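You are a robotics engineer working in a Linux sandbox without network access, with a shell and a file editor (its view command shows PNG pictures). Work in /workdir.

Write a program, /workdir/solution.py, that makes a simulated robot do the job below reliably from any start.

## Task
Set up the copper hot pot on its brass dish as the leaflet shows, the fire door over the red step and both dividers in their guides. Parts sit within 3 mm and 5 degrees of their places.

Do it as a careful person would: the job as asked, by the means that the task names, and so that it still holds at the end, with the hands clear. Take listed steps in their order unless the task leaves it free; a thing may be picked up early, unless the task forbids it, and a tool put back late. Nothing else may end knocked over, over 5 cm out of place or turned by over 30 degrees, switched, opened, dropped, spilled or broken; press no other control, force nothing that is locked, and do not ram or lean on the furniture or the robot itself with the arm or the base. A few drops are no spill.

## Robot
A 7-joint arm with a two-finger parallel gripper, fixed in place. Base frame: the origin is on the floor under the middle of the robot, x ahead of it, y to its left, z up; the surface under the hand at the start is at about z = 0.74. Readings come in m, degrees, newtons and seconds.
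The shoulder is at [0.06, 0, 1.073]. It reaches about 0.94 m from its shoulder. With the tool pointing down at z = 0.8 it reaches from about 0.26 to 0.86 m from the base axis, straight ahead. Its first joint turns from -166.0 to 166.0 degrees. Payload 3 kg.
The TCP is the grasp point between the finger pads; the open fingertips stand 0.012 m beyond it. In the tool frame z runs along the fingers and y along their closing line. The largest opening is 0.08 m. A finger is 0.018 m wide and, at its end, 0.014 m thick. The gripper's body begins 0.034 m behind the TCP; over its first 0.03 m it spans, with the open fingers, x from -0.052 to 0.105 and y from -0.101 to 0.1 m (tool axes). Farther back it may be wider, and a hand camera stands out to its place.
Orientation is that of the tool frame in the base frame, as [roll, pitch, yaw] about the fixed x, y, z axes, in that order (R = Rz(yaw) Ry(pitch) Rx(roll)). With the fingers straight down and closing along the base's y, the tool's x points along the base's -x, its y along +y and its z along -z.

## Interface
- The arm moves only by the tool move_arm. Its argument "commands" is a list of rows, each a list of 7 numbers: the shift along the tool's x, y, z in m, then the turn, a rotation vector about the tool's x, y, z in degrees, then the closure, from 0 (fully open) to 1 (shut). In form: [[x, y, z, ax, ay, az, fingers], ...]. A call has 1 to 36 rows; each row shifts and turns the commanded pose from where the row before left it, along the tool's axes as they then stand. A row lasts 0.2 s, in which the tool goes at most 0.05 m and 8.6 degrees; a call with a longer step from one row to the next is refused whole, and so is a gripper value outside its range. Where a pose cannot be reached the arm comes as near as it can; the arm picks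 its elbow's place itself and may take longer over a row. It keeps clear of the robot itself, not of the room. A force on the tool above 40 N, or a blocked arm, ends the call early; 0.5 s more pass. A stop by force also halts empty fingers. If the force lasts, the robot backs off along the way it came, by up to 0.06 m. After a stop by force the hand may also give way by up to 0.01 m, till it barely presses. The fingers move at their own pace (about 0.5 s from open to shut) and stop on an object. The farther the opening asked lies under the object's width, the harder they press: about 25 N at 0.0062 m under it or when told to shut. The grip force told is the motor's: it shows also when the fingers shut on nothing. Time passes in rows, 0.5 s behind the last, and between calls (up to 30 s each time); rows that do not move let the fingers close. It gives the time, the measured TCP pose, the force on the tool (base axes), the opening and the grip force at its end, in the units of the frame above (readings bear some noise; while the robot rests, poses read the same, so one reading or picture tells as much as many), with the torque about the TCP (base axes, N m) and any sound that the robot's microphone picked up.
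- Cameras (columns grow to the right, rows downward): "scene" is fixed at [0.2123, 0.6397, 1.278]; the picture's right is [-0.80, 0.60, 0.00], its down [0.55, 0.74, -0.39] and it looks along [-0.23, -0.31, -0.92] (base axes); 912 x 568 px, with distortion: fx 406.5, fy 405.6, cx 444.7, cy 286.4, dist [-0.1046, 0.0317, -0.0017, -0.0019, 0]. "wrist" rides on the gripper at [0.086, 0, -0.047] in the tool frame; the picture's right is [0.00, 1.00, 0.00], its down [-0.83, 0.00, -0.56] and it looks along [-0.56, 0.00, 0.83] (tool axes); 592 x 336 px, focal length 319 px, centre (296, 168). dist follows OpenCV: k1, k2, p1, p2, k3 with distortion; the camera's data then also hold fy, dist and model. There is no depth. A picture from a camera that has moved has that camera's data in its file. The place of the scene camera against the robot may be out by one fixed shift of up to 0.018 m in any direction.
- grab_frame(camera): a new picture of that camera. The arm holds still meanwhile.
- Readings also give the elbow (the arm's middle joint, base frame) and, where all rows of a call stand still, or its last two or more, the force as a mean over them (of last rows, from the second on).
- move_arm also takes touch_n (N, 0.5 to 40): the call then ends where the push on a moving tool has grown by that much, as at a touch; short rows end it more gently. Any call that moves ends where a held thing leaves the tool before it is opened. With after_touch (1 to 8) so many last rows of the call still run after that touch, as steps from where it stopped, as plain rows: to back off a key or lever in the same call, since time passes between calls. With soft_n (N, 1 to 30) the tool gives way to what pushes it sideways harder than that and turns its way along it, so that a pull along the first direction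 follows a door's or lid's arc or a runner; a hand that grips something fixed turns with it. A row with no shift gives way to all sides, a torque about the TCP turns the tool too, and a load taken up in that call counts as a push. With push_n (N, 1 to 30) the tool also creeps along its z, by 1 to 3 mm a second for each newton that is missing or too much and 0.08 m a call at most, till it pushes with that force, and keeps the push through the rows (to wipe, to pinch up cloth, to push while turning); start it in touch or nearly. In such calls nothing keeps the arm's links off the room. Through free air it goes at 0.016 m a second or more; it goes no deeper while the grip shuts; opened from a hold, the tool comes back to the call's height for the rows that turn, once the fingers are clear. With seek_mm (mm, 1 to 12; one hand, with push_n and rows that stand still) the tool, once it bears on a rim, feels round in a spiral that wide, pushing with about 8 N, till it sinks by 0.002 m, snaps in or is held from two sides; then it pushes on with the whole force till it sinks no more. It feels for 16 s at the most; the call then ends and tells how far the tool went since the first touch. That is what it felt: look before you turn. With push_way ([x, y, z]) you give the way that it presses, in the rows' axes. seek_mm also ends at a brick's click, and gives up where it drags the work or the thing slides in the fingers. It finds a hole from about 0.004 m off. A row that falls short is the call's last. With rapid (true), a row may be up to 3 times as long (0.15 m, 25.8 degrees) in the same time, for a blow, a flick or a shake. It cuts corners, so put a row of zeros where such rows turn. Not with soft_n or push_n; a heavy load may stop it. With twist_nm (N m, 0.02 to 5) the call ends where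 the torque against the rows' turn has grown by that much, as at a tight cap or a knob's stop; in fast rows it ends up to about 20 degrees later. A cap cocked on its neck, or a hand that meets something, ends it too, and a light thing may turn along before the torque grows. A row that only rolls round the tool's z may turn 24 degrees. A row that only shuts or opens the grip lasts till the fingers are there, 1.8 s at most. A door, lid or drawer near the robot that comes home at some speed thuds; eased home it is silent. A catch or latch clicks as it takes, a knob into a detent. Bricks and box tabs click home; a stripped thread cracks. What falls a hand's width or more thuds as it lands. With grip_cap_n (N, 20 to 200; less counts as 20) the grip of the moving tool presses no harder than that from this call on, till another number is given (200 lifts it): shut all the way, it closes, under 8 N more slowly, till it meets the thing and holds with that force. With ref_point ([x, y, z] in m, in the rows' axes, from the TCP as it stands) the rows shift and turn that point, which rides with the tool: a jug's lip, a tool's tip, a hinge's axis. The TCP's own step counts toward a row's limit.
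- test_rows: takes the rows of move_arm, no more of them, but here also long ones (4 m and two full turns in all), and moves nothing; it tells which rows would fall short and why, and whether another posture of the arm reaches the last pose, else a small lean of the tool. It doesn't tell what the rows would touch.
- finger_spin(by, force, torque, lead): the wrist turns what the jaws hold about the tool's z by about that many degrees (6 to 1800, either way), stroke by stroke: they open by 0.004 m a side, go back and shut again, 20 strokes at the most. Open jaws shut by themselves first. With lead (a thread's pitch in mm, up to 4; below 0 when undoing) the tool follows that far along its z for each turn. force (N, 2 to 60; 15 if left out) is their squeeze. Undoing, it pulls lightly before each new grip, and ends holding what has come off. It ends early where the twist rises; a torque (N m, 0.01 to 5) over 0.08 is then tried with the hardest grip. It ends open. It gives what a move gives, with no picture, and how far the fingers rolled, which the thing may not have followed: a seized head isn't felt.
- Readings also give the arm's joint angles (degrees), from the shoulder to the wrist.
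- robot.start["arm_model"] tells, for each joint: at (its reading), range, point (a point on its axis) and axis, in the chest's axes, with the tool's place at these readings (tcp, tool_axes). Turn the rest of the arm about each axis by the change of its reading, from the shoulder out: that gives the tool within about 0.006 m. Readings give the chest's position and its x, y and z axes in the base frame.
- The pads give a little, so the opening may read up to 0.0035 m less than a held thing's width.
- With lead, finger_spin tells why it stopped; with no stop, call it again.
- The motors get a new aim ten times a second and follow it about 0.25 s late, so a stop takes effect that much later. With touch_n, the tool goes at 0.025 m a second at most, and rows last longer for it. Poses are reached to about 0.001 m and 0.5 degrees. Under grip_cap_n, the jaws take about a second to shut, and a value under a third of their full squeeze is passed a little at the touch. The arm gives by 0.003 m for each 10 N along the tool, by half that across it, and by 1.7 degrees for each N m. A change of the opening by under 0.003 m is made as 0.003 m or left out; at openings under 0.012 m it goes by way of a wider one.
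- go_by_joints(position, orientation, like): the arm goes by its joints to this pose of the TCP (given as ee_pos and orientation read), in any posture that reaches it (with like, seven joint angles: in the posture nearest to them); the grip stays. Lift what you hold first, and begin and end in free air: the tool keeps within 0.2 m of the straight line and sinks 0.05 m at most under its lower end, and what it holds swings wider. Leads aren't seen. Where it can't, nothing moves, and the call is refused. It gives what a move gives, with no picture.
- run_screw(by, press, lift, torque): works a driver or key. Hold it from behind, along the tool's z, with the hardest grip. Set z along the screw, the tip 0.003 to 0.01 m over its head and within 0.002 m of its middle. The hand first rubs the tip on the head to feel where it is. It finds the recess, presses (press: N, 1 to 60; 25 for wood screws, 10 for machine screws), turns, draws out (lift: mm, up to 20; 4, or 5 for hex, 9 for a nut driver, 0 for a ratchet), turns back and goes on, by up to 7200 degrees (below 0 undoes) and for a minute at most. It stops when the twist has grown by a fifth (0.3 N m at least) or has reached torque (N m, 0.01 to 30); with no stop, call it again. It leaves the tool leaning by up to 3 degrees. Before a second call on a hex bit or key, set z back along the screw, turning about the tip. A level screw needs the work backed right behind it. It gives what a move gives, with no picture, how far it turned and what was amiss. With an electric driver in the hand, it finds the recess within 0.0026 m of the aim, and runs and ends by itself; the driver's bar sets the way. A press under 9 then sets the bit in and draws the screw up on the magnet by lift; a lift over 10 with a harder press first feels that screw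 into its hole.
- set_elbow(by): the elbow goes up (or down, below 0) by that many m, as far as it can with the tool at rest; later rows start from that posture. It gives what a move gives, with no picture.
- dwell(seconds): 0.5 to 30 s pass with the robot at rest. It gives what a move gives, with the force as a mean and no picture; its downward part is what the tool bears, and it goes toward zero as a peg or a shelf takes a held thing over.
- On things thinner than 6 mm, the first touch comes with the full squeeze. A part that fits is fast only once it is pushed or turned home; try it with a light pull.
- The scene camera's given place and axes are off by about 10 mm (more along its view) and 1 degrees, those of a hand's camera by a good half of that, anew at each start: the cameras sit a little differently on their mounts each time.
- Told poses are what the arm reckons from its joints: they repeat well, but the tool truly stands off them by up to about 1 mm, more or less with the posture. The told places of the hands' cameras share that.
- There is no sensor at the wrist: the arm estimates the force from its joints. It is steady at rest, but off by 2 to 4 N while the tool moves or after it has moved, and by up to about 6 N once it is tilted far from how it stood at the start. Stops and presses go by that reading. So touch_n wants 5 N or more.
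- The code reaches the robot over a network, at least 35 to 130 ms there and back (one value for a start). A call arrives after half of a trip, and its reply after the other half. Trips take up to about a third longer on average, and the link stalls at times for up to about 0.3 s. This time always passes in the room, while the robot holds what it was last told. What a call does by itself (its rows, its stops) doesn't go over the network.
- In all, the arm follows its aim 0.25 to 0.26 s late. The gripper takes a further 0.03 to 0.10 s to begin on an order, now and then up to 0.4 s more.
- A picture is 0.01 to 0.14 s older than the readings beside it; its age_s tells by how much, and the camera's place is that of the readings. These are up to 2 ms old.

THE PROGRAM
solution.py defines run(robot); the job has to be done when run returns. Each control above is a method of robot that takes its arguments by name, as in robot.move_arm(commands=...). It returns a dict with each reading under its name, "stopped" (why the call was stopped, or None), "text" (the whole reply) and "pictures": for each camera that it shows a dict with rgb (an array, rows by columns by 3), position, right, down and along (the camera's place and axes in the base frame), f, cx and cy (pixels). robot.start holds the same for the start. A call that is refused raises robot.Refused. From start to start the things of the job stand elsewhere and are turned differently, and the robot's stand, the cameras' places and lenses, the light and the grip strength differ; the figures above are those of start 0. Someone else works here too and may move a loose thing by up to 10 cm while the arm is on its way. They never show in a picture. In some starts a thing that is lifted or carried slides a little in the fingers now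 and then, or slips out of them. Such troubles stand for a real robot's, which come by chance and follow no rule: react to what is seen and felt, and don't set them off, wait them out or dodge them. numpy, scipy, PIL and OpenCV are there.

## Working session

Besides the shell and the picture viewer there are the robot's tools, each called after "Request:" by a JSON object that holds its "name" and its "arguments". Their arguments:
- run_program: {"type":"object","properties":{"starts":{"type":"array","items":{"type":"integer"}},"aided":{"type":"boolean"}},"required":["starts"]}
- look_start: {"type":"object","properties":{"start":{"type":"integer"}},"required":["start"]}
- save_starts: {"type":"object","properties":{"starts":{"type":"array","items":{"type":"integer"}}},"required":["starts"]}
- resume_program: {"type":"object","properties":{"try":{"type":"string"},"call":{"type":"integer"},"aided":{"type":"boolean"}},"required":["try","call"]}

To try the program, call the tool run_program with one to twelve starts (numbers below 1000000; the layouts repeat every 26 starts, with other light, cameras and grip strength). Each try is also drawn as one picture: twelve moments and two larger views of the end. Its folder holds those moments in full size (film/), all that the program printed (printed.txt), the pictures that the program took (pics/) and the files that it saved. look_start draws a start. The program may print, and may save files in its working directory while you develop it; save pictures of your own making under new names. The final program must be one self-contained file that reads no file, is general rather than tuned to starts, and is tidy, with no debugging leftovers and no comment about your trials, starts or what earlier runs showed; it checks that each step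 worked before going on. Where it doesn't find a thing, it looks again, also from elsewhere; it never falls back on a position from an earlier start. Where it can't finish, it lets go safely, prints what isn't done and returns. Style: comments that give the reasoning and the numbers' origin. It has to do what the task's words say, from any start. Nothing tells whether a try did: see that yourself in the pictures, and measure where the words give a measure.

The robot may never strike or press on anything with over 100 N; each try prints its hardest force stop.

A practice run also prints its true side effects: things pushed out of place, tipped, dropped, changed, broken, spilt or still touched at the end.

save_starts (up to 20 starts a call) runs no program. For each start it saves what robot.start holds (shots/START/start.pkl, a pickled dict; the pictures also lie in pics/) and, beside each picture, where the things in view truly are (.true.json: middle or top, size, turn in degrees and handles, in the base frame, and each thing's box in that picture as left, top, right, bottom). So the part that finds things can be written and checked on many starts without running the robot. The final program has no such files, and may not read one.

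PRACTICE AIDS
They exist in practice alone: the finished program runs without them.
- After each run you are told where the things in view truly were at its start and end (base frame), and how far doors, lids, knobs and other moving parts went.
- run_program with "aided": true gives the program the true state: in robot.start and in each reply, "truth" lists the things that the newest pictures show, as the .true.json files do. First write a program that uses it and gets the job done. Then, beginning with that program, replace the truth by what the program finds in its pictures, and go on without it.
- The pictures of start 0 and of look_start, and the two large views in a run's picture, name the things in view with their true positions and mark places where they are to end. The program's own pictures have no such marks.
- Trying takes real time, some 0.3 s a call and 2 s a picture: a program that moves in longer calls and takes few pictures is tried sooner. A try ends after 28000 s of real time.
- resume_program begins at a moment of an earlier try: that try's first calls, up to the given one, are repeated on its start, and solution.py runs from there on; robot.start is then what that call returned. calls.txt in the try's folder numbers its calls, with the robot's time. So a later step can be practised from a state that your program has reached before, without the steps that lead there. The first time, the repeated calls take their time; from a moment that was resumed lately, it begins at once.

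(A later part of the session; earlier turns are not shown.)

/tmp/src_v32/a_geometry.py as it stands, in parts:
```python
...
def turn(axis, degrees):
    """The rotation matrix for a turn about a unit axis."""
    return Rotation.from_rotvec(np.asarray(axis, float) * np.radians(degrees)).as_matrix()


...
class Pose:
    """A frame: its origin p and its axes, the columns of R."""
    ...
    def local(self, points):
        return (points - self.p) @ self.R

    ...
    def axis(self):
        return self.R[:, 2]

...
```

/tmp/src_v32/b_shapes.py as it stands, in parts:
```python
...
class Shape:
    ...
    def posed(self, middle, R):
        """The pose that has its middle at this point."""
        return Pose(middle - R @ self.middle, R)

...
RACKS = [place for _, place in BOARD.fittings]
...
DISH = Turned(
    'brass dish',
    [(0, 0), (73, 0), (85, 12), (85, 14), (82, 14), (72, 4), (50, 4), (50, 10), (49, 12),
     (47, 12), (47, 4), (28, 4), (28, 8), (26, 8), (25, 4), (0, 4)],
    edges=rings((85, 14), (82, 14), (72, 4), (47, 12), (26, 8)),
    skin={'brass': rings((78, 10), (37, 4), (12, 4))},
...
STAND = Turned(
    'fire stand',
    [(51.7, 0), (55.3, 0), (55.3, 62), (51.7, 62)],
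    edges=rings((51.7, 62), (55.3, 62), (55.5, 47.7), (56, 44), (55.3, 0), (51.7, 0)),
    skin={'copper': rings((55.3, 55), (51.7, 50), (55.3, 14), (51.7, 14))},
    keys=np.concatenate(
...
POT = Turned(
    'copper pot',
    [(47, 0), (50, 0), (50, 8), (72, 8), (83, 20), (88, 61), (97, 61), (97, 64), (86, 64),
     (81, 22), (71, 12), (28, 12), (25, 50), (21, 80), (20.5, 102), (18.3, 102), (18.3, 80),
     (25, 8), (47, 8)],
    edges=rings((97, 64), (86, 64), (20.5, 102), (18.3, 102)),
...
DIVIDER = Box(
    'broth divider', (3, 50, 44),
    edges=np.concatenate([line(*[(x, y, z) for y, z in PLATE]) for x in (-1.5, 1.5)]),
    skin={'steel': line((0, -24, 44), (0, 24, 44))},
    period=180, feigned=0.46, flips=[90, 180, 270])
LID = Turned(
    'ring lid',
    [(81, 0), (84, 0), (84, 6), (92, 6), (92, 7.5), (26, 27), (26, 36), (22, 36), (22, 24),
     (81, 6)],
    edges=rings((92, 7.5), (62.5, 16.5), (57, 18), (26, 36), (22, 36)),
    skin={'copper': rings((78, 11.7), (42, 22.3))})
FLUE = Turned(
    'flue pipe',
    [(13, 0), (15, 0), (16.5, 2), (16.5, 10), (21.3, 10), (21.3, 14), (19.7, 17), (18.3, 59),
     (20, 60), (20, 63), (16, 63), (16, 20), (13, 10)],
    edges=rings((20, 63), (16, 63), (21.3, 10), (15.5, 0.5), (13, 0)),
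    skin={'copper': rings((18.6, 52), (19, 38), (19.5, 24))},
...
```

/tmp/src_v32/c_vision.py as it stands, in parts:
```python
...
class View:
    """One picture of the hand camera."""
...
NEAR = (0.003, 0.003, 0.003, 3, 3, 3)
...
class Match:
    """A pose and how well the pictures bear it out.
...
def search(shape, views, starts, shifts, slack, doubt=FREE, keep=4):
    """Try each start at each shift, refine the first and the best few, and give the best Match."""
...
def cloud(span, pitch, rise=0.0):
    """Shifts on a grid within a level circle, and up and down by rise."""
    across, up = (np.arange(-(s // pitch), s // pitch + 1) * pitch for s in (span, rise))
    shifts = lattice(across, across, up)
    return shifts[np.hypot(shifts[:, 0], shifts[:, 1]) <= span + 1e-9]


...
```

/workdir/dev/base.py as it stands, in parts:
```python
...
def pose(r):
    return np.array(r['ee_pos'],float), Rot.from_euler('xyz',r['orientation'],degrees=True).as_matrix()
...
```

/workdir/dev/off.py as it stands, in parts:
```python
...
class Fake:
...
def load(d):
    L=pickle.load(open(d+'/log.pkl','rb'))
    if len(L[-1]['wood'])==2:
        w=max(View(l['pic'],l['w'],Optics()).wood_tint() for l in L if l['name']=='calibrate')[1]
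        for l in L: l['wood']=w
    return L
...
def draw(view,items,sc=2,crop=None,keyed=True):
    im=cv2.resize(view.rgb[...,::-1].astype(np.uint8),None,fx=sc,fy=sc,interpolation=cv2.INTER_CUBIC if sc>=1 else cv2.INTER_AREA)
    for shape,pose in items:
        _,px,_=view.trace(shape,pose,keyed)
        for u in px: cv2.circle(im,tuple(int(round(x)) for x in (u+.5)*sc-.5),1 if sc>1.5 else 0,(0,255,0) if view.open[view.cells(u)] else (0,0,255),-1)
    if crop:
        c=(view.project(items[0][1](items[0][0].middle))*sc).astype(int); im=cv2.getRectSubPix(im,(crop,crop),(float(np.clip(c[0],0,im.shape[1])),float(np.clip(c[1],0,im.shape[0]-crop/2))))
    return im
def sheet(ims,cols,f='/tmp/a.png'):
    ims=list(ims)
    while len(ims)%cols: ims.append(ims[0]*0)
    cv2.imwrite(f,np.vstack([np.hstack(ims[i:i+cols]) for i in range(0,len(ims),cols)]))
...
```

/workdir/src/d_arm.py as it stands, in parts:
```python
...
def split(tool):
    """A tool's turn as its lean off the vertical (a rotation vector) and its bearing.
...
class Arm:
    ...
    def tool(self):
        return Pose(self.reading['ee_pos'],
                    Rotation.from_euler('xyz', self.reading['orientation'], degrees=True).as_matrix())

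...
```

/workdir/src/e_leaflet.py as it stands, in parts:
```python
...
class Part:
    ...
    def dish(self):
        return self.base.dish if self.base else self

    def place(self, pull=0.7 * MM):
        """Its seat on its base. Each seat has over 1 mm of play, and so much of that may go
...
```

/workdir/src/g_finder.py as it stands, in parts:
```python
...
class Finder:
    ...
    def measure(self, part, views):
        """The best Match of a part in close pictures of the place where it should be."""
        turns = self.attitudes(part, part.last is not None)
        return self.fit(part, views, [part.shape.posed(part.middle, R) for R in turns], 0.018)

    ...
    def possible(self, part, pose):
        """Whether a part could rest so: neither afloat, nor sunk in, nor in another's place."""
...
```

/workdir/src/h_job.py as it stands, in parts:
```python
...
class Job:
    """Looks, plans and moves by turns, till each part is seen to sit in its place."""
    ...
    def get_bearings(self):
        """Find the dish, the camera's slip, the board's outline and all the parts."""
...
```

View /tmp/a.png

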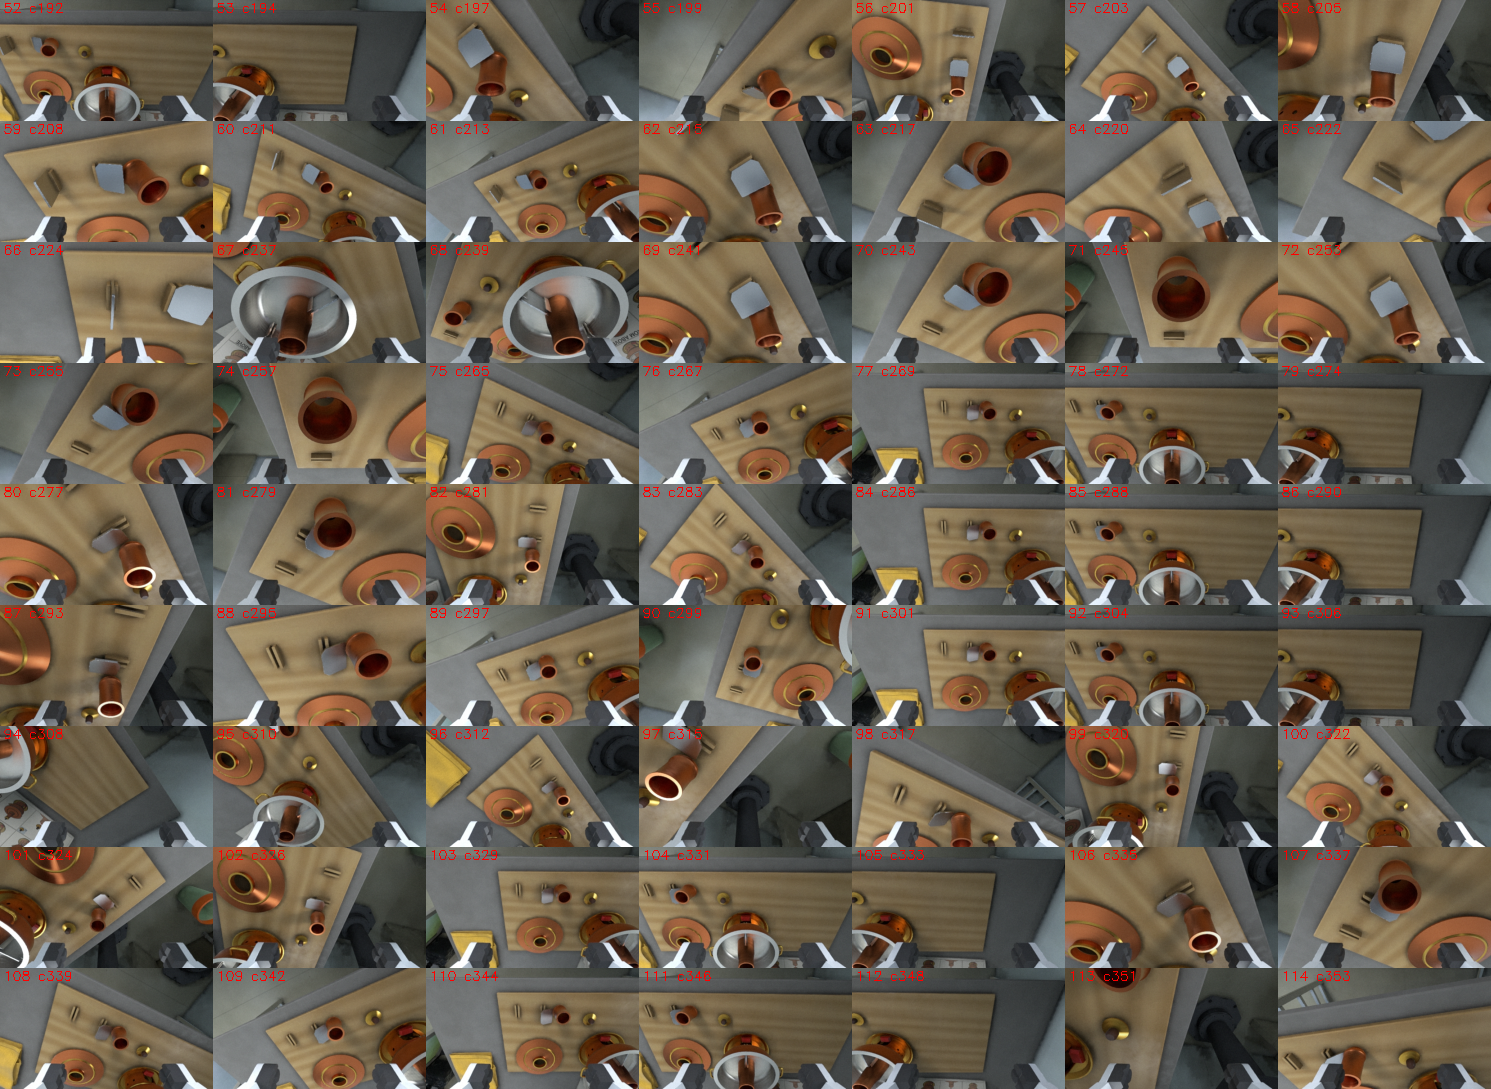

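```bash
cd /workdir && sed -n 18,340p src/c_vision.py
```

```text
class Optics:
    """What all pictures of the hand camera share: its slip on the mount, and the light."""

    def __init__(self):
        self.slip = Pose()
        self.wood = None   # the board's redness, yellowness and brightness in this light


class View:
    """One picture of the hand camera."""

    def __init__(self, picture, opening, optics):
        axes = np.column_stack([picture[k] for k in ('right', 'down', 'along')])
        self.told = Pose(picture['position'], Rotation.from_matrix(axes).as_matrix())
        self.tool = self.told * CAMERA.inverse()
        self.optics, self.opening = optics, opening
        self.f, self.centre = picture['f'], np.array([picture['cx'], picture['cy']]) - 0.5
        self.rgb = np.asarray(picture['rgb'], np.float32)
        self.open = self.beside_fingers()
        self.maps = {}
        self.blockers = []   # the shapes and poses of all that may stand in the way

    @property
    def camera(self):
        return self.told * self.optics.slip

    def lab(self):
        """The picture in Lab, scaled as if the board's green were 120 of 255 in any light,
        but not so far that the grain rises over 1 unit a pixel."""
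        lab = cv2.GaussianBlur(cv2.cvtColor(self.rgb / 255, cv2.COLOR_RGB2Lab), (0, 0), 0.6)
        grain = np.sqrt(np.median(sum((g * g).sum(axis=2) for g in slopes(lab))))
        return lab * np.float32(min(120 / np.exp(self.optics.wood[2]), 1 / max(grain, 0.1)))

    def project(self, points):
        q = self.camera.local(points)
        return q[..., :2] / np.maximum(q[..., 2:], 0.01) * self.f + self.centre

    def beside_fingers(self):
        """The pixels that the fingers leave free, less a margin."""
        free = np.ones(self.rgb.shape[:2], np.uint8)
        gap = self.opening / 2
        finger = np.concatenate([lattice([-0.01, 0.01], [gap - 0.001, gap + 0.016], [0.0135]),
                                 lattice([-0.012, 0.012], [gap - 0.001, gap + 0.027], [-0.02])])
        for side in (-1, 1):
            outline = self.project(self.tool(finger * [1, side, 1])).astype(np.int32)
            cv2.fillConvexPoly(free, cv2.convexHull(outline), 0)
        return cv2.erode(free, np.ones((7, 7)), borderValue=0) > 0

    def cells(self, pixels):
        """Row and column of pixels; those outside the picture land on its closed border."""
        rows, columns = self.open.shape
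        return (np.clip(pixels[..., 1] + 0.5, 0, rows - 1).astype(int),
                np.clip(pixels[..., 0] + 0.5, 0, columns - 1).astype(int))

    def tints(self):
        """Redness, yellowness and brightness as logarithms, so that light only shifts them."""
        r, g, b = np.log(cv2.blur(self.rgb, (3, 3)) + 4).transpose(2, 0, 1)
        return r - g, g - b, g

    def wood_tint(self):
        """The commonest tint among those that bamboo has under ordinary light, and how common."""
        red, yellow, bright = self.tints()
        counts, reds, yellows = np.histogram2d(red.ravel(), yellow.ravel(), (26, 40),
                                               ((0.05, 0.31), (0.19, 0.59)))
        counts = cv2.GaussianBlur(counts, (0, 0), 2)
        i, j = np.unravel_index(counts.argmax(), counts.shape)
        tint = reds[i] + 0.005, yellows[j] + 0.005
        alike = np.argsort(np.hypot(red - tint[0], (yellow - tint[1]) / 2).ravel())[:5000]
        return counts.max(), (*tint, np.median(bright.ravel()[alike]))

    def colour(self, name):
        """How well each pixel shows a colour, from -1 to 1.

        Tints count from the board's, which takes out the light's cast. The bounds lie between
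        the tints that the parts' materials have in this camera's pictures.
        """
        if name not in self.maps:
            red, yellow, bright = self.tints()
            red, yellow = red - self.optics.wood[0], yellow - self.optics.wood[1]
            wood = (np.abs(red) < 0.05) & (np.abs(yellow) < 0.1)
            # The arm's shadow darkens close pictures, so the board's brightness is taken anew.
            bright = bright - (np.median(bright[wood]) if wood.mean() > 0.03 else self.optics.wood[2])
            grey = step(red, 0.0, -0.08) * step(yellow, -0.08, -0.2)
            copper = step(red, 0.08, 0.2) * step(yellow, -0.2, -0.08)
            for key, fit in {
                    'pink': step(red, -0.06, 0.04) * step(red, 0.65, 0.5) * step(yellow, -0.2, -0.35),
                    'red': step(red, 0.3, 0.5) * step(yellow, -0.05, -0.2),
                    'brass': step(red, 0.3, 0.18) * step(yellow - red, 0.08, 0.2) * step(red, -0.2, -0.1),
                    'black': step(bright, -0.3, -0.55) * np.maximum(grey, step(bright, -1.0, -1.4)),
                    'dark': step(bright, -0.1, -0.45),
                    'steel': grey * step(bright, -0.7, -0.3),
                    'copper': copper, 'not copper': 1 - copper}.items():
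                self.maps[key] = np.where(self.open, 2 * fit - 1, 0).astype(np.float32)
        return self.maps[name]

    def edge_map(self, slack):
        """For each direction, how surely an edge runs within slack pixels, less the chance."""
        if slack not in self.maps:
            gx, gy = slopes(self.lab)
            xx, xy, yy = (gx * gx).sum(2), (gx * gy).sum(2), (gy * gy).sum(2)
            layers = []
            for a in np.arange(DIRECTIONS) * np.pi / DIRECTIONS:
                c, s = np.float32(np.cos(a)), np.float32(np.sin(a))
                across = c * c * xx + 2 * c * s * xy + s * s * yy
                # The grain is under 1 Lab unit a pixel, faint true edges are about 3.
                sure = np.maximum(3 * across - 2 * (xx + yy), 0) / (xx + yy + 5)
                sure = cv2.dilate(sure, cv2.getStructuringElement(cv2.MORPH_ELLIPSE, (slack | 1,) * 2))
                sure = cv2.GaussianBlur(sure, (0, 0), 0.3 + slack / 3)
                layers.append(np.where(self.open, sure - CHANCE, 0))
            self.maps[slack] = np.array(layers, np.float32)
        return self.maps[slack]

    def in_sight(self, shape, pose, edge):
        """The rows of an edge that neither the part itself nor a blocker hides."""
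        eye = self.camera.p
        edge = edge[~shape.hides(edge[:, 0], pose.local(eye))]
        middle = pose(shape.middle)
        for other, place in self.blockers:
            aside = np.cross(place(other.middle) - eye, unit(middle - eye))
            if len(edge) and np.linalg.norm(aside) < other.span + shape.span:
                edge = edge[~other.hides(place.local(pose(edge[:, 0])), place.local(eye))]
        return edge

    def trace(self, shape, pose, keyed):
        """The part's edges in sight: their points, their pixels and their normals there."""
        edge = [shape.edges, shape.limbs(pose.local(self.camera.p))]
        if keyed and shape.keys is not None:
            edge.append(shape.keys)
        edge = self.in_sight(shape, pose, np.concatenate(edge))
        pixels = self.project(pose(edge[:, 0]))
        along = unit(self.project(pose(edge[:, 0] + MM * edge[:, 1])) - pixels)
        return edge[:, 0], pixels, along[:, ::-1] * [1, -1]

    def patches(self, shape, pose, keyed):
        """For each colour, the points (base frame) of the part in sight that should show it."""
        for name, edge in [*shape.skin.items(), *(shape.key_skin.items() if keyed else ())]:
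            yield name, pose(self.in_sight(shape, pose, edge)[:, 0])

    def scores(self, shape, pose, shifts, slack, keyed=False):
        """How well the picture shows the part at the pose, for each of many shifts."""
        camera = self.camera
        shifts, centre = (shifts @ camera.R).astype(np.float32), self.centre.astype(np.float32)

        def cells(points):
            q = camera.local(points).astype(np.float32)[:, None] + shifts
            return self.cells(q[..., :2] * (self.f / np.maximum(q[..., 2:], 0.01)) + centre)

        points, _, normals = self.trace(shape, pose, keyed)
        layer = np.round(np.arctan2(normals[:, 1], normals[:, 0]) / np.pi * DIRECTIONS).astype(int)
        size = self.f / max(camera.local(pose(shape.middle))[2], 0.05)
        every = 2 if len(shifts) > 1 else 1
        total = self.edge_map(int(np.clip(round(slack * size), 1, 9)))[
            (layer[::every, None] % DIRECTIONS, *cells(pose(points[::every])))].sum(axis=0)
        for name, patch in self.patches(shape, pose, keyed):
            total += TINT * self.colour(name)[cells(patch[::every])].sum(axis=0)
        return total * every

    def scan(self, shape, R, middles):
        """Rough scores for the part, turned by R, with its middle at each of many far-flung points."""
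        seen = self.open[self.cells(self.project(middles))]
        centre = middles[seen if seen.any() else ~seen].mean(axis=0)
        self.blockers = []
        return self.scores(shape, shape.posed(centre, R), middles - centre, 0.006)

    def nearest_edges(self, pixels, normals, reach):
        """How far along its normal each pixel is from an edge, and how clear that edge is."""
        offsets = np.arange(-reach - 1, reach + 1.01, 0.5)
        where = (pixels[:, None] + normals[:, None] * offsets[:, None]).astype(np.float32)
        run = cv2.remap(self.lab, where[..., 0], where[..., 1], cv2.INTER_CUBIC,
                        borderMode=cv2.BORDER_REPLICATE)
        slope = np.linalg.norm(run[:, 2:] - run[:, :-2], axis=2)
        before, here, after = slope[:, :-2], slope[:, 1:-1], slope[:, 2:]
        clear = np.where((here >= before) & (here > after), here ** 2 / (here ** 2 + 6), 0)
        offsets = offsets[2:-2] + 0.25 * (before - after) / np.minimum(before - 2 * here + after, -1e-6)
        best = (clear * np.exp(-np.minimum((offsets / reach) ** 2, 9))).argmax(axis=1)
        rows = np.arange(len(pixels))
        clear = clear[rows, best] * self.open[self.cells(pixels)]
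        return np.where(clear > 0, offsets[rows, best], 0), clear


# ---------------------------------------------------------------- fitting parts to pictures

FREE = (0.02, 0.02, 0.02, 20, 20, 20)   # how far a pose may be off: x, y, z in m, turns in degrees
NEAR = (0.003, 0.003, 0.003, 3, 3, 3)
LEVEL = (0.02, 0.02, 0.02, 1, 1, 1)
FLAT = (0.02, 0.02, 1e-5, 1e-3, 1e-3, 20)


def refine(shape, pose, views, doubt=FREE, keyed=True, reaches=(4, 3, 2, 1.5, 1.5), firsts=None):
    """Slide the part's edges onto those of the pictures, by Gauss-Newton steps.

    doubt holds the pose near its start, and reaches tell how many pixels away each step looks
    for edges. With firsts, the poses that fit each view by itself, the camera's slip on its
    mount is solved for as well; the data sheet gives 10 mm and 1 degree for that.
    """
    unknowns = 12 if firsts else 6
    spread = np.array([*doubt, 0.01, 0.01, 0.01, 1, 1, 1])[:unknowns]
    spread = spread * np.tile([1, 1, 1, *np.radians([1, 1, 1])], 2)[:unknowns]
    moved = np.zeros(unknowns)
    for i, reach in enumerate(reaches):
        normal, right = np.diag(spread ** -2), -moved / spread ** 2
        pivot = pose(shape.middle)
        for k, view in enumerate(views):
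            points, pixels, normals = view.trace(shape, firsts[k] if firsts and i == 0 else pose, keyed)
            if len(points) == 0:
                continue
            offsets, clear = view.nearest_edges(pixels, normals, reach)
            # Edges far off their fellows are another thing's: Cauchy weights. Neighbouring
            # points share their errors, so each counts as good to 1.5 pixels only.
            weights = clear / (1 + (offsets / (reach / 3)) ** 2) / 1.5 ** 2
            camera, world = view.camera, pose(points)
            offsets = offsets + ((pixels - view.project(world)) * normals).sum(axis=1)
            q = camera.local(world)
            depth = np.maximum(q[:, 2:], 0.01)
            pull = np.hstack([normals, -(normals * q[:, :2] / depth).sum(1, keepdims=True)]) * view.f / depth
            push = pull @ camera.R.T
            rows = np.hstack([push, np.cross(world - pivot, push), -pull, -np.cross(q, pull)])[:, :unknowns]
            normal += rows.T @ (rows * weights[:, None])
            right += rows.T @ (offsets * weights)
        change = np.linalg.solve(normal, right)
        moved += change
        pose = pose.turned(Rotation.from_rotvec(change[3:6]).as_matrix(), pivot).shifted(change[:3])
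        if firsts:
            views[0].optics.slip *= Pose(change[6:9], Rotation.from_rotvec(change[9:]).as_matrix())
    return pose


class Match:
    """A pose and how well the pictures bear it out.

    score ranks the poses of one part. edges and colour, from 0 to 1, are the shares of the
    part's edges and skin that are found. count is the number of its edge points that are in
    the pictures, and seen their share. The fewer edges a match has, the better its colours
    must agree for it to be believable.
    """

    def __init__(self, shape, pose, views, keyed=True):
        self.pose, hits, tints, total = pose, [np.empty(0)], [np.empty(0)], 1
        for view in views:
            _, pixels, normals = view.trace(shape, pose, keyed)
            if len(pixels):
                offsets, clear = view.nearest_edges(pixels, normals, 1.5)
                hits.append((clear * np.exp(-(offsets / 1.0) ** 2))[view.open[view.cells(pixels)]])
                total += len(pixels)
            for name, patch in view.patches(shape, pose, keyed):
                cells = view.cells(view.project(patch))
                tints.append(view.colour(name)[cells][view.open[cells]])
        hits, tints = np.concatenate(hits), np.concatenate(tints)
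        self.score = (hits - CHANCE).sum() + TINT * tints.sum()
        self.edges = hits.sum() / max(len(hits), 1)
        self.colour = 0.5 + tints.sum() / max(2 * len(tints), 1)
        self.count, self.seen = len(hits), len(hits) / total
        self.believable = (self.edges > shape.feigned and self.colour > max(0.3, 1.4 - 2 * self.edges)
                           and self.seen > 0.15 and len(tints) >= 8)


def best_yaw(shape, pose, views):
    """Turn the part about its own axis to where its keys show best."""
    poses = [pose * upright((0, 0, 0), a) for a in np.arange(-shape.period / 2, shape.period / 2, 2.0)]
    return max(poses, key=lambda p: sum(v.scores(shape, p, np.zeros((1, 3)), 2 * MM, True)[0] for v in views))


def best_shift(shape, pose, views, shifts, slack):
    scores = sum(view.scores(shape, pose, shifts, slack) for view in views)
    return scores.max(), pose.shifted(shifts[scores.argmax()])


def search(shape, views, starts, shifts, slack, doubt=FREE, keep=4):
    """Try each start at each shift, refine the first and the best few, and give the best Match."""
    tried = [best_shift(shape, start, views, shifts, slack) for start in starts]
    tried[1:] = sorted(tried[1:], key=lambda t: -t[0])
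    # A rim has two edges close together, and refining may catch the wrong one of them.
    # So a second search on a fine grid looks for a better hold nearby.
    fine = lattice(*[np.arange(-4, 5) * 0.8 * MM if d > MM else [0] for d in doubt[:3]])
    poses = []
    for _, pose in tried[:keep]:
        poses.append(refine(shape, pose, views, doubt, keyed=False))
        _, pose = best_shift(shape, pose, views, fine, 0.8 * MM)
        poses.append(refine(shape, pose, views, doubt, keyed=False, reaches=(2, 2, 1.5, 1.5)))
    return max((Match(shape, pose, views, keyed=False) for pose in poses), key=lambda m: m.score)


def peaks(points, values, apart, count):
    """The indices of the points with the highest values that lie at least so far apart."""
    values, found = values.copy(), []
    while len(found) < count and values.max(initial=-np.inf) > -np.inf:
        found.append(values.argmax())
        values[np.linalg.norm(points - points[found[-1]], axis=1) < apart] = -np.inf
    return found


def spots(shape, views, places):
    """For each place, how much more of the part's colour is there than round about."""
    colour, size = next(iter(shape.skin)), max(shape.radius, shape.height / 2)
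    inner, outer = ([r * size * level(a) for r in radii for a in range(0, 360, 30)]
                    for radii in ((0.35, 0.7), (1.9,)))
    total, count = np.zeros(len(places)), np.full(len(places), 0.5)
    for view in views:
        here, around = (view.colour(colour)[view.cells(view.project(places[:, None] + ring))].mean(axis=1)
                        for ring in (inner, outer))
        seen = view.open[view.cells(view.project(places))]
        total += (here - 0.7 * around) * seen
        count += seen
    return total / count


def cloud(span, pitch, rise=0.0):
    """Shifts on a grid within a level circle, and up and down by rise."""
    across, up = (np.arange(-(s // pitch), s // pitch + 1) * pitch for s in (span, rise))
    shifts = lattice(across, across, up)
    return shifts[np.hypot(shifts[:, 0], shifts[:, 1]) <= span + 1e-9]


def leanings(tilts, apart):
    """The rotations that tilt by these angles toward all sides, about so many degrees apart."""
    sides = {tilt: max(round(360 * np.sin(np.radians(tilt)) / apart), 1) for tilt in tilts}
    return [turn(level(a), tilt) for tilt in tilts for a in np.arange(sides[tilt]) * 360 / sides[tilt]]
```

```bash
cd /workdir && diff /tmp/src_v32/d_arm.py src/d_arm.py; diff /tmp/src_v32/h_job.py src/h_job.py; for r in 026 028 031 032 037 038; do for d in runs/${r}_start*; do echo -n "${d: -4}:$(cat $d/printed.txt | grep -c 'slipped out') "; done; echo; done
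```

```text
149a150
>         self.run = 0          # how far the hand has to draw back before it can rise
204,205c205,207
<         """Draw the fingers 0.04 m back."""
<         self.move(drawn_in(self.tool.shifted(-0.04 * self.tool.axis)), stride=0.008)
---
>         """Draw the fingers back, by 0.04 m at least."""
>         run, self.run = max(self.run, 0.04), 0
>         self.move(drawn_in(self.tool.shifted(-run * self.tool.axis)), stride=0.008)
30c30,31
<         lifted = drawn_in(self.arm.tool.shifted(0.03 * UP))
---
>         arm = self.arm
>         lifted = drawn_in(arm.tool.shifted(-arm.run * arm.tool.axis if arm.run else 0.03 * UP))
34,35c35,37
<         self.arm.move(lifted, stride=0.008)
<         self.arm.move(*way, stride=0.03)
---
>         arm.move(lifted, stride=0.008)
>         arm.run = 0
>         arm.move(*way, stride=0.03)
166,167c168,169
<     def approach(self, part, grip, views):
<         """Bring the fingers to 45 mm from the grip and take a last look."""
---
>     def approach(self, part, grip, run, views):
>         """Bring the fingers to 45 mm from the grip, or to the start of their run, and take a last look."""
171c173
<             self.travel(drawn_in(tool.shifted(-0.045 * tool.axis)))
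---
>             self.travel(drawn_in(tool.shifted(-max(run, 0.045) * tool.axis)))
190c192,193
<         arm.move(tool.shifted(-0.03 * tool.axis), stride=0.01)
---
>         if not arm.run:
>             arm.move(tool.shifted(-0.03 * tool.axis), stride=0.01)
199,200c202
<         # The pads give by up to 3.5 mm, and more on a narrow edge.
<         if not max(grip.width - 0.006, grip.width / 2) < arm.width < grip.width + 0.004:
---
>         if not grip.least < arm.width < grip.width + 0.004:
216a219,220
>         # On the open board it goes on till it touches. A seat is not pressed, lest the stack shift.
>         deepest = move.short if move.entry or move.short else -0.003
219c223
<                 arm.feel(tool.shifted(aside + (move.short or -0.003) * UP), MM, 6)
---
>                 arm.feel(tool.shifted(aside + deepest * UP), MM, 6)
262c266,267
<             self.approach(move.part, move.grip, views)
---
>             self.approach(move.part, move.grip, move.run, views)
>             self.arm.run = move.run
274a280,293
>     def uncover_lid(self, flue, views):
>         """Take the flue off again if it has pushed the lid from its place, and tell whether it had."""
>         table = self.table
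>         lid = next(part for part in table.parts if part.shape is LID)
>         if not lid.placed:
>             return False
>         lid.pose = self.finder.follow(lid, views)
>         # That is the task's 3 mm, less 0.3 mm for the measuring.
>         if lid.seated() or np.linalg.norm((lid.pose.p - table.dish.pose.p)[:2]) < 2.7 * MM:
>             return False
>         lid.base.pose = self.finder.follow(lid.base, views)
>         lid.placed = not self.make(self.planner.own_move(flue, direct=False), views)
>         return not lid.placed
> 
285c304,305
<             part.placed, part.knocked = True, False
---
>             part.knocked = False
>             part.placed = not (part.shape is FLUE and self.uncover_lid(part, views))
1001:0 1002:0 1003:0 1004:0 1005:2 1006:1 
1007:0 1008:1 1009:1 1010:1 1011:0 1012:0 1013:0 1014:4 
1021:0 1022:0 1023:1 1024:0 
1025:0 1026:2 1027:0 1028:0 1029:0 1030:1 1031:1 1048:1 
1032:1 1033:0 1034:1 1035:0 
1036:2 1037:2 1038:1 1039:2 1040:0 1041:1 1042:2 1043:3 
```

```bash
cd /workdir && cat > dev/replay.py <<'E'
# replay: rebuild a job's bearings from a run's own pictures (final builds have no log)
exec(open('/workdir/dev/off.py').read())
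import json
def pics(d):
    F=sorted(glob.glob('/workdir/runs/%s/pics/*_wrist.png'%d),key=lambda f:int(f.split('/')[-1].split('_')[0])); out=[]
    for f in F:
        j=json.load(open(f[:-3]+'json')); j['rgb']=cv2.imread(f)[...,::-1].copy(); j['call']=int(f.split('/')[-1].split('_')[0]); out.append(j)
    return out
def bearings(d):
    P=pics(d); f='/workdir/dev/cache/%s.pkl'%d; j=Job(Fake()); T=j.table
    if not os.path.exists(f):
        n=[1]
        def picture():
            n[0]+=1; return View(P[n[0]-1],.08,j.optics)
        j.picture=picture; j.look=lambda *a: picture(); j.arm.move=lambda *a,**k: None
        j.robot.start=dict(j.robot.start,ee_pos=(View(P[0],.08,j.optics).tool.p).tolist())
        j.get_bearings(); tl=lambda p: p and (p.p,p.R)
        pickle.dump(dict(slip=tl(j.optics.slip),wood=j.optics.wood,board=tl(T.board),parts=[tl(p.pose) for p in T.parts]),open(f,'wb'))
    s=pickle.load(open(f,'rb')); j=Job(Fake()); T=j.table
    j.optics.slip=Pose(*s['slip']); j.optics.wood=s['wood']; T.board=Pose(*s['board']); T.racks=[T.board*r for r in RACKS]
    for p,q in zip(T.parts,s['parts']): p.pose=q and Pose(*q)
    T.dish.placed=True
    return j,P
def seat(j,n):
    for p in j.table.parts[1:n+1]: p.pose=p.place(0); p.placed=True
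E
cat > /tmp/t2.py <<'E'
exec(open('/workdir/dev/replay.py').read())
j,P=bearings('038_start1043'); T=j.table; seat(j,6); d=T.parts[7]; d.pose=None
print([ (p.name,p.pose and (p.middle*1000).round()) for p in T.parts[7:]])
V=lambda *i:[View(P[k],.08,j.optics) for k in i]
ims=[]
for ids,mid in (((62,63),(.475,.51,.772)),((69,70),(.475,.51,.772)),((72,73),(.475,.51,.772)),((80,81),(.479,.527,.763)),((87,88),(.479,.527,.763)),((106,107),(.479,.527,.763))):
    vs=V(*ids); d.last=np.array(mid); d.pose=DIVIDER.posed(np.array(mid),turn([0,1,0],90))
    m=j.finder.measure(d,vs)
    print(ids,m.pose(DIVIDER.middle)*1000,'normal',m.pose.R[:,0].round(2).tolist(),'axis',m.pose.axis.round(2).tolist(),'e%.2f c%.2f s%.2f'%(m.edges,m.colour,m.seen),m.believable,j.finder.possible(d,m.pose),[('%.2f/%d'%(Match(DIVIDER,m.pose,[v]).edges,Match(DIVIDER,m.pose,[v]).count)) for v in vs],flush=True)
    ims+=[draw(v,[(DIVIDER,m.pose)],2,340) for v in vs]
sheet(ims,4)
E
time python3 /tmp/t2.py
```

```text
[('broth divider', None), ('ring lid', array([496., 709., 769.])), ('flue pipe', array([440., 511., 783.])), ('damper cap', array([336., 539., 766.]))]
(62, 63) [475.2 510.4 772.4] normal [-0.5, 0.04, -0.86] axis [-0.86, -0.03, 0.5] e0.56 c0.92 s0.99 True True ['0.59/85', '0.50/54']
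(69, 70) [475.5 510.2 774.1] normal [-0.36, 0.04, -0.93] axis [-0.93, 0.0, 0.36] e0.56 c0.51 s0.99 True True ['0.66/100', '0.42/66']
(72, 73) [470.6 508.  769.1] normal [-0.26, -0.02, -0.96] axis [-0.0, 1.0, -0.02] e0.45 c1.00 s0.99 False True ['0.48/77', '0.41/59']
(80, 81) [479.2 527.8 762.3] normal [0.41, -0.04, -0.91] axis [-0.91, -0.0, -0.41] e0.59 c0.50 s0.99 False True ['0.57/87', '0.61/58']
(87, 88) [484.7 516.8 748.6] normal [0.85, -0.02, -0.52] axis [0.14, 0.97, 0.19] e0.47 c1.00 s0.99 False False ['0.75/75', '0.21/81']
(106, 107) [472.9 527.7 762.7] normal [0.11, 0.05, -0.99] axis [0.99, -0.0, 0.11] e0.38 c0.88 s0.99 False True ['0.43/74', '0.32/55']
real	0m40.997s
user	0m40.511s
sys	0m0.420s
```

View /tmp/a.png

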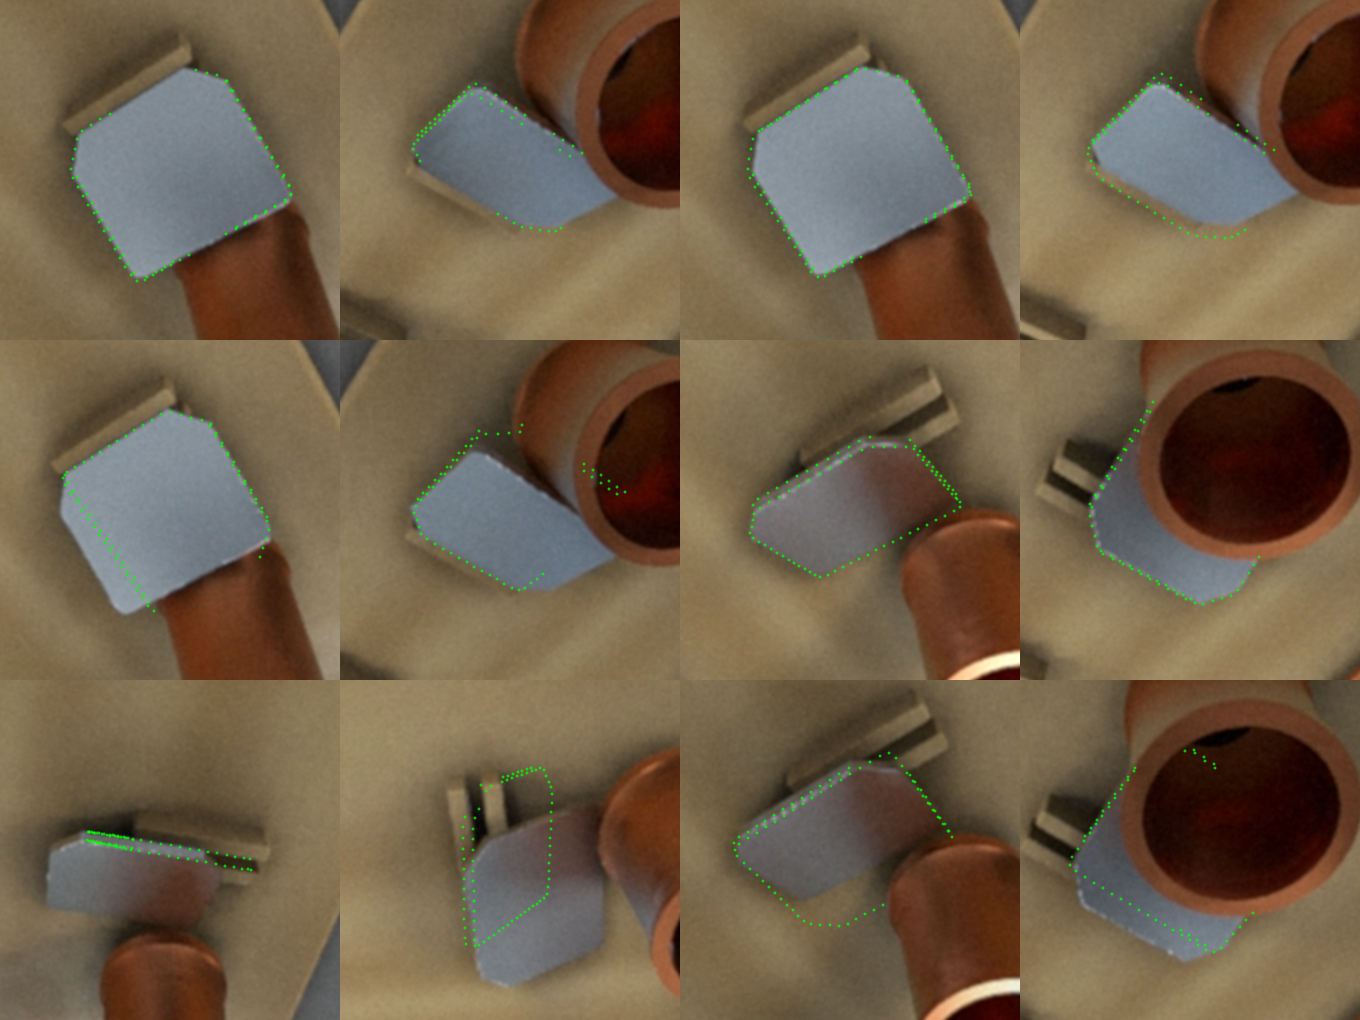

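```bash
cd /workdir && cat > /tmp/t3.py <<'E'
exec(open('/workdir/dev/replay.py').read())
for d in sys.argv[1:]:
    j,P=bearings(d); T=j.table; seat(j,8); lid=T.parts[8]; pot=T.parts[5]; o=d[-4:]
    C=[View(p,.08,j.optics).camera for p in P]
    def meet(ids):
        M=[np.eye(3)-np.outer(C[i].axis,C[i].axis) for i in ids]
        return np.linalg.lstsq(sum(M),sum(m@C[i].p for m,i in zip(M,ids)),rcond=None)[0]
    for i in range(12,len(P)-1):
        t=meet([i,i+1])
        if np.linalg.norm(np.cross(t-C[i].p,C[i].axis))>.005 or C[i].axis@C[i+1].axis>.95 or np.linalg.norm((t-T.dish.pose.p)[:2])>.025: continue
        vs=[View(P[k],.08,j.optics) for k in (i,i+1)]
        if abs(t[2]-.787)<.012 and np.linalg.norm(t-C[i].p)>.195:
            for v in vs: v.blockers=[(STAND,T.parts[4].pose)]
            m=search(DISH,vs,[T.dish.pose],cloud(.005,.001,.001),.001,NEAR); o+=' | %d dish %s'%(i,(m.pose.p-T.dish.pose.p)[:2]*1000)
        if t[2]>.855:
            for sh,p in ((POT,pot),(LID,lid))[t[2]>.875:1+(t[2]>.875)]:
                for v in vs: v.blockers=[(FLUE,T.parts[9].place(0))] if t[2]>.92 else []
                m=search(sh,vs,[p.pose],cloud(.005,.001,.001),.001,NEAR); o+=' | %d z%.0f %s %s e%.2f'%(i,t[2]*1000,sh.name[-3:],(m.pose.p-T.dish.pose.p)[:2]*1000,m.edges)
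    print(o,flush=True)
    if d.endswith(('1038','1039')):
        for i in range(45,min(len(P)-1,72)):
            t=meet([i,i+1])
            if np.linalg.norm(np.cross(t-C[i].p,C[i].axis))<.005 and C[i].axis@C[i+1].axis<.95: print('    ',i,P[i]['call'],T.board.local(t)*1000,'dist %.2f'%np.linalg.norm(t-C[i].p))
E
(python3 /tmp/t3.py 038_start1039 038_start1036 038_start1040 038_start1042 > /tmp/o1.txt 2>&1 &  python3 /tmp/t3.py 038_start1038 037_start1034 038_start1041 037_start1032 > /tmp/o2.txt 2>&1; wait); cat /tmp/o1.txt /tmp/o2.txt; sed -n 196,216p runs/038_start1038/calls.txt | tr '\n' ';'
```

```text
Traceback (most recent call last):
  File "/tmp/t3.py", line 16, in <module>
    for sh,p in ((POT,pot),(LID,lid))[t[2]>.875:1+(t[2]>.875)]:
                ~~~~~~~~~~~~~~~~~~~~~^^^^^^^^^^^^^^^^^^^^^^^^^
TypeError: slice indices must be integers or None or have an __index__ method
Traceback (most recent call last):
  File "/tmp/t3.py", line 16, in <module>
    for sh,p in ((POT,pot),(LID,lid))[t[2]>.875:1+(t[2]>.875)]:
                ~~~~~~~~~~~~~~~~~~~~~^^^^^^^^^^^^^^^^^^^^^^^^^
TypeError: slice indices must be integers or None or have an __index__ method
196 479.2 s grab_frame;197 480.5 s move_arm;198 483.0 s move_arm;199 484.5 s move_arm;200 486.9 s move_arm;201 490.9 s move_arm;202 492.6 s move_arm;203 496.0 s move_arm;204 496.9 s move_arm;205 498.7 s move_arm;206 501.1 s move_arm;207 501.1 s grab_frame;208 505.3 s move_arm;209 505.3 s grab_frame;210 512.2 s move_arm;211 512.3 s grab_frame;212 516.5 s move_arm;213 516.6 s grab_frame;214 520.3 s move_arm;215 520.3 s grab_frame;216 521.5 s move_arm;
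```

```bash
cd /workdir && sed -i 's/((POT,pot),(LID,lid))\[t\[2\]>.875:1+(t\[2\]>.875)\]/[(LID,lid) if t[2]>.875 else (POT,pot)]/' /tmp/t3.py
(python3 /tmp/t3.py 038_start1039 038_start1036 038_start1040 038_start1042 > /tmp/o1.txt 2>&1 &  python3 /tmp/t3.py 038_start1038 037_start1034 038_start1041 037_start1032 > /tmp/o2.txt 2>&1; wait); cat /tmp/o1.txt /tmp/o2.txt; sed -n 214,226p runs/038_start1038/calls.txt | tr '\n' ';'
```

```text
1039 | 37 dish [-0.1 -0.1] | 57 z878 lid [-0.2 -0.2] e0.80 | 62 z924 lid [1.5 1.1] e0.77 | 72 z964 lid [3.4 1.7] e0.78
     47 190 [ 3.5 -7.2 97.1] dist 0.20
     49 195 [ 314.5 -111.7   23. ] dist 0.18
     52 212 [  2.6 101.3  95.4] dist 0.20
     54 217 [259.3  52.2  23.5] dist 0.24
     55 219 [261.8  51.4  16.1] dist 0.25
     57 235 [  2.7  46.8 137.7] dist 0.25
     59 239 [ 177.9 -100.5   33. ] dist 0.17
     62 255 [  3.4  47.6 184.2] dist 0.18
     64 260 [ 349.3 -185.2    9.5] dist 0.18
     65 262 [ 354.  -181.8   -7. ] dist 0.19
     66 264 [ 348.6 -178.7  -12.8] dist 0.16
     67 271 [ 349.7 -185.3    2.4] dist 0.34
     68 273 [ 348.4 -185.8    7.9] dist 0.33
     69 276 [ 349.  -185.4    9.8] dist 0.17
1036 | 28 dish [-0.1 -0.1] | 31 dish [-0.  -0.1] | 77 z878 lid [-0.9  0.4] e0.80 | 82 z927 lid [-0.7  0.2] e0.77 | 87 z966 lid [-0.8  0.4] e0.68
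1040 | 28 dish [0.1 0.2] | 38 z861 pot [-1.2  0.1] e0.82 | 53 z886 lid [-0.8 -0.2] e0.81 | 58 z934 lid [-0.8 -0.3] e0.79 | 63 z972 lid [-0.9 -0.2] e0.79
1042 | 52 dish [-0.1 -0.2] | 55 dish [ 0.3 -1.3] | 75 z875 pot [ 1.  -1.4] e0.52 | 80 z925 lid [ 1.5 -0.3] e0.77 | 85 z962 lid [ 1.7 -0.4] e0.76
1038 | 29 dish [0.1 0. ] | 34 z863 pot [0.7 0.3] e0.81 | 49 z891 lid [ 0.2 -0.6] e0.78 | 54 z937 lid [ 1.2 -0.5] e0.74
     46 205 [311.8 122.6  34.7] dist 0.23
     47 208 [312.2 122.8  36.8] dist 0.23
     49 223 [  0.6  46.9 150.8] dist 0.23
     51 227 [151.1 -11.5  40.5] dist 0.16
     52 230 [153.1 -10.3  37.4] dist 0.23
     54 244 [ -0.1  46.8 197.3] dist 0.16
     56 248 [  39.4 -111.2   31. ] dist 0.16
     59 261 [ 26.9 -76.   15.8] dist 0.32
     64 272 [423.6 189.9  14.7] dist 0.20
     66 277 [ 26.8 -76.   12.7] dist 0.32
     70 286 [-261.   -64.    27.7] dist 0.38
1034 | 28 dish [ 0. -0.] | 31 dish [0.1 0.1] | 36 z860 pot [0.6 0.8] e0.86 | 56 z884 lid [-0.1  0.5] e0.79 | 69 z932 lid [-0.2  1.1] e0.78 | 74 z972 lid [-0.3  1.1] e0.78
1041 | 39 z866 pot [0.1 0. ] e0.84 | 54 z892 lid [0.5 0.7] e0.80 | 59 z937 lid [0.7 0.4] e0.72 | 64 z978 lid [0.8 0.4] e0.78
1032 | 53 z870 pot [-0.8 -1.4] e0.54 | 58 z918 lid [0.5 0.4] e0.67 | 63 z958 lid [0.7 0.4] e0.82
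214 520.3 s move_arm;215 520.3 s grab_frame;216 521.5 s move_arm;217 524.1 s move_arm;218 525.0 s move_arm;219 527.2 s move_arm;220 529.0 s move_arm;221 531.0 s move_arm;222 533.6 s move_arm;223 533.6 s grab_frame;224 536.4 s move_arm;225 536.5 s grab_frame;226 568.4 s move_arm;
```

```bash
cd /workdir && cp -r src /tmp/src_v38 && cat > dev/mkdiv.py <<'E'
exec(open('/workdir/dev/off.py').read())
cases=[]
for d in sorted(glob.glob('/workdir/runs/0[12]*_start*')):
    if not os.path.exists(d+'/log.pkl') or int(d.split('/')[-1][:3])<15: continue
    try: L=pickle.load(open(d+'/log.pkl','rb'))
    except Exception: continue
    i=0; seen=[]
    while i<len(L)-1:
        a,b=L[i],L[i+1]
        if a['name']==b['name'] and a['name'] in('locate','seek') and 'pic' in a and np.size(a['wood'])==3 and a.get('part')=='broth divider':
            ts=[t for t in a['truth']+b['truth'] if t['name']=='broth divider' and t['tilt']>20]
            if ts and len(a['parts'])==11:
                c=np.array(ts[0]['centre']); p=a['pic']; off=np.linalg.norm(np.cross(c-p['position'],p['along']))
                if off<(.03 if a['name']=='locate' else .12) and sum(np.linalg.norm(c-s)<.003 and n==a['name'] for s,n in seen)<(2 if a['name']=='locate' else 1):
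                    seen.append((c,a['name'])); cases.append((d.split('/')[-1],i,a,b,ts[0]))
            i+=2
        else: i+=1
pickle.dump(cases,open('/workdir/dev/cache/div.pkl','wb'))
print(len(cases),[(c[0][:3]+c[0][9:],c[1],c[2]['name'][0],c[4]['tilt'],int(c[4]['centre'][2]*1000)) for c in cases])
E
time python3 dev/mkdiv.py
```

```text
14 [('019165', 55, 's', 90, 753), ('019165', 57, 'l', 90, 753), ('019165', 62, 'l', 90, 753), ('027206', 50, 's', 108, 760), ('027206', 52, 'l', 108, 760), ('027206', 67, 'l', 108, 760), ('027206', 70, 's', 110, 761), ('027206', 75, 'l', 112, 762), ('027206', 78, 'l', 90, 753), ('027208', 46, 's', 90, 753), ('027208', 48, 'l', 90, 753), ('027208', 52, 'l', 90, 753), ('029211', 42, 's', 90, 753), ('029211', 44, 'l', 90, 753)]
real	0m5.286s
user	0m0.620s
sys	0m1.467s
```

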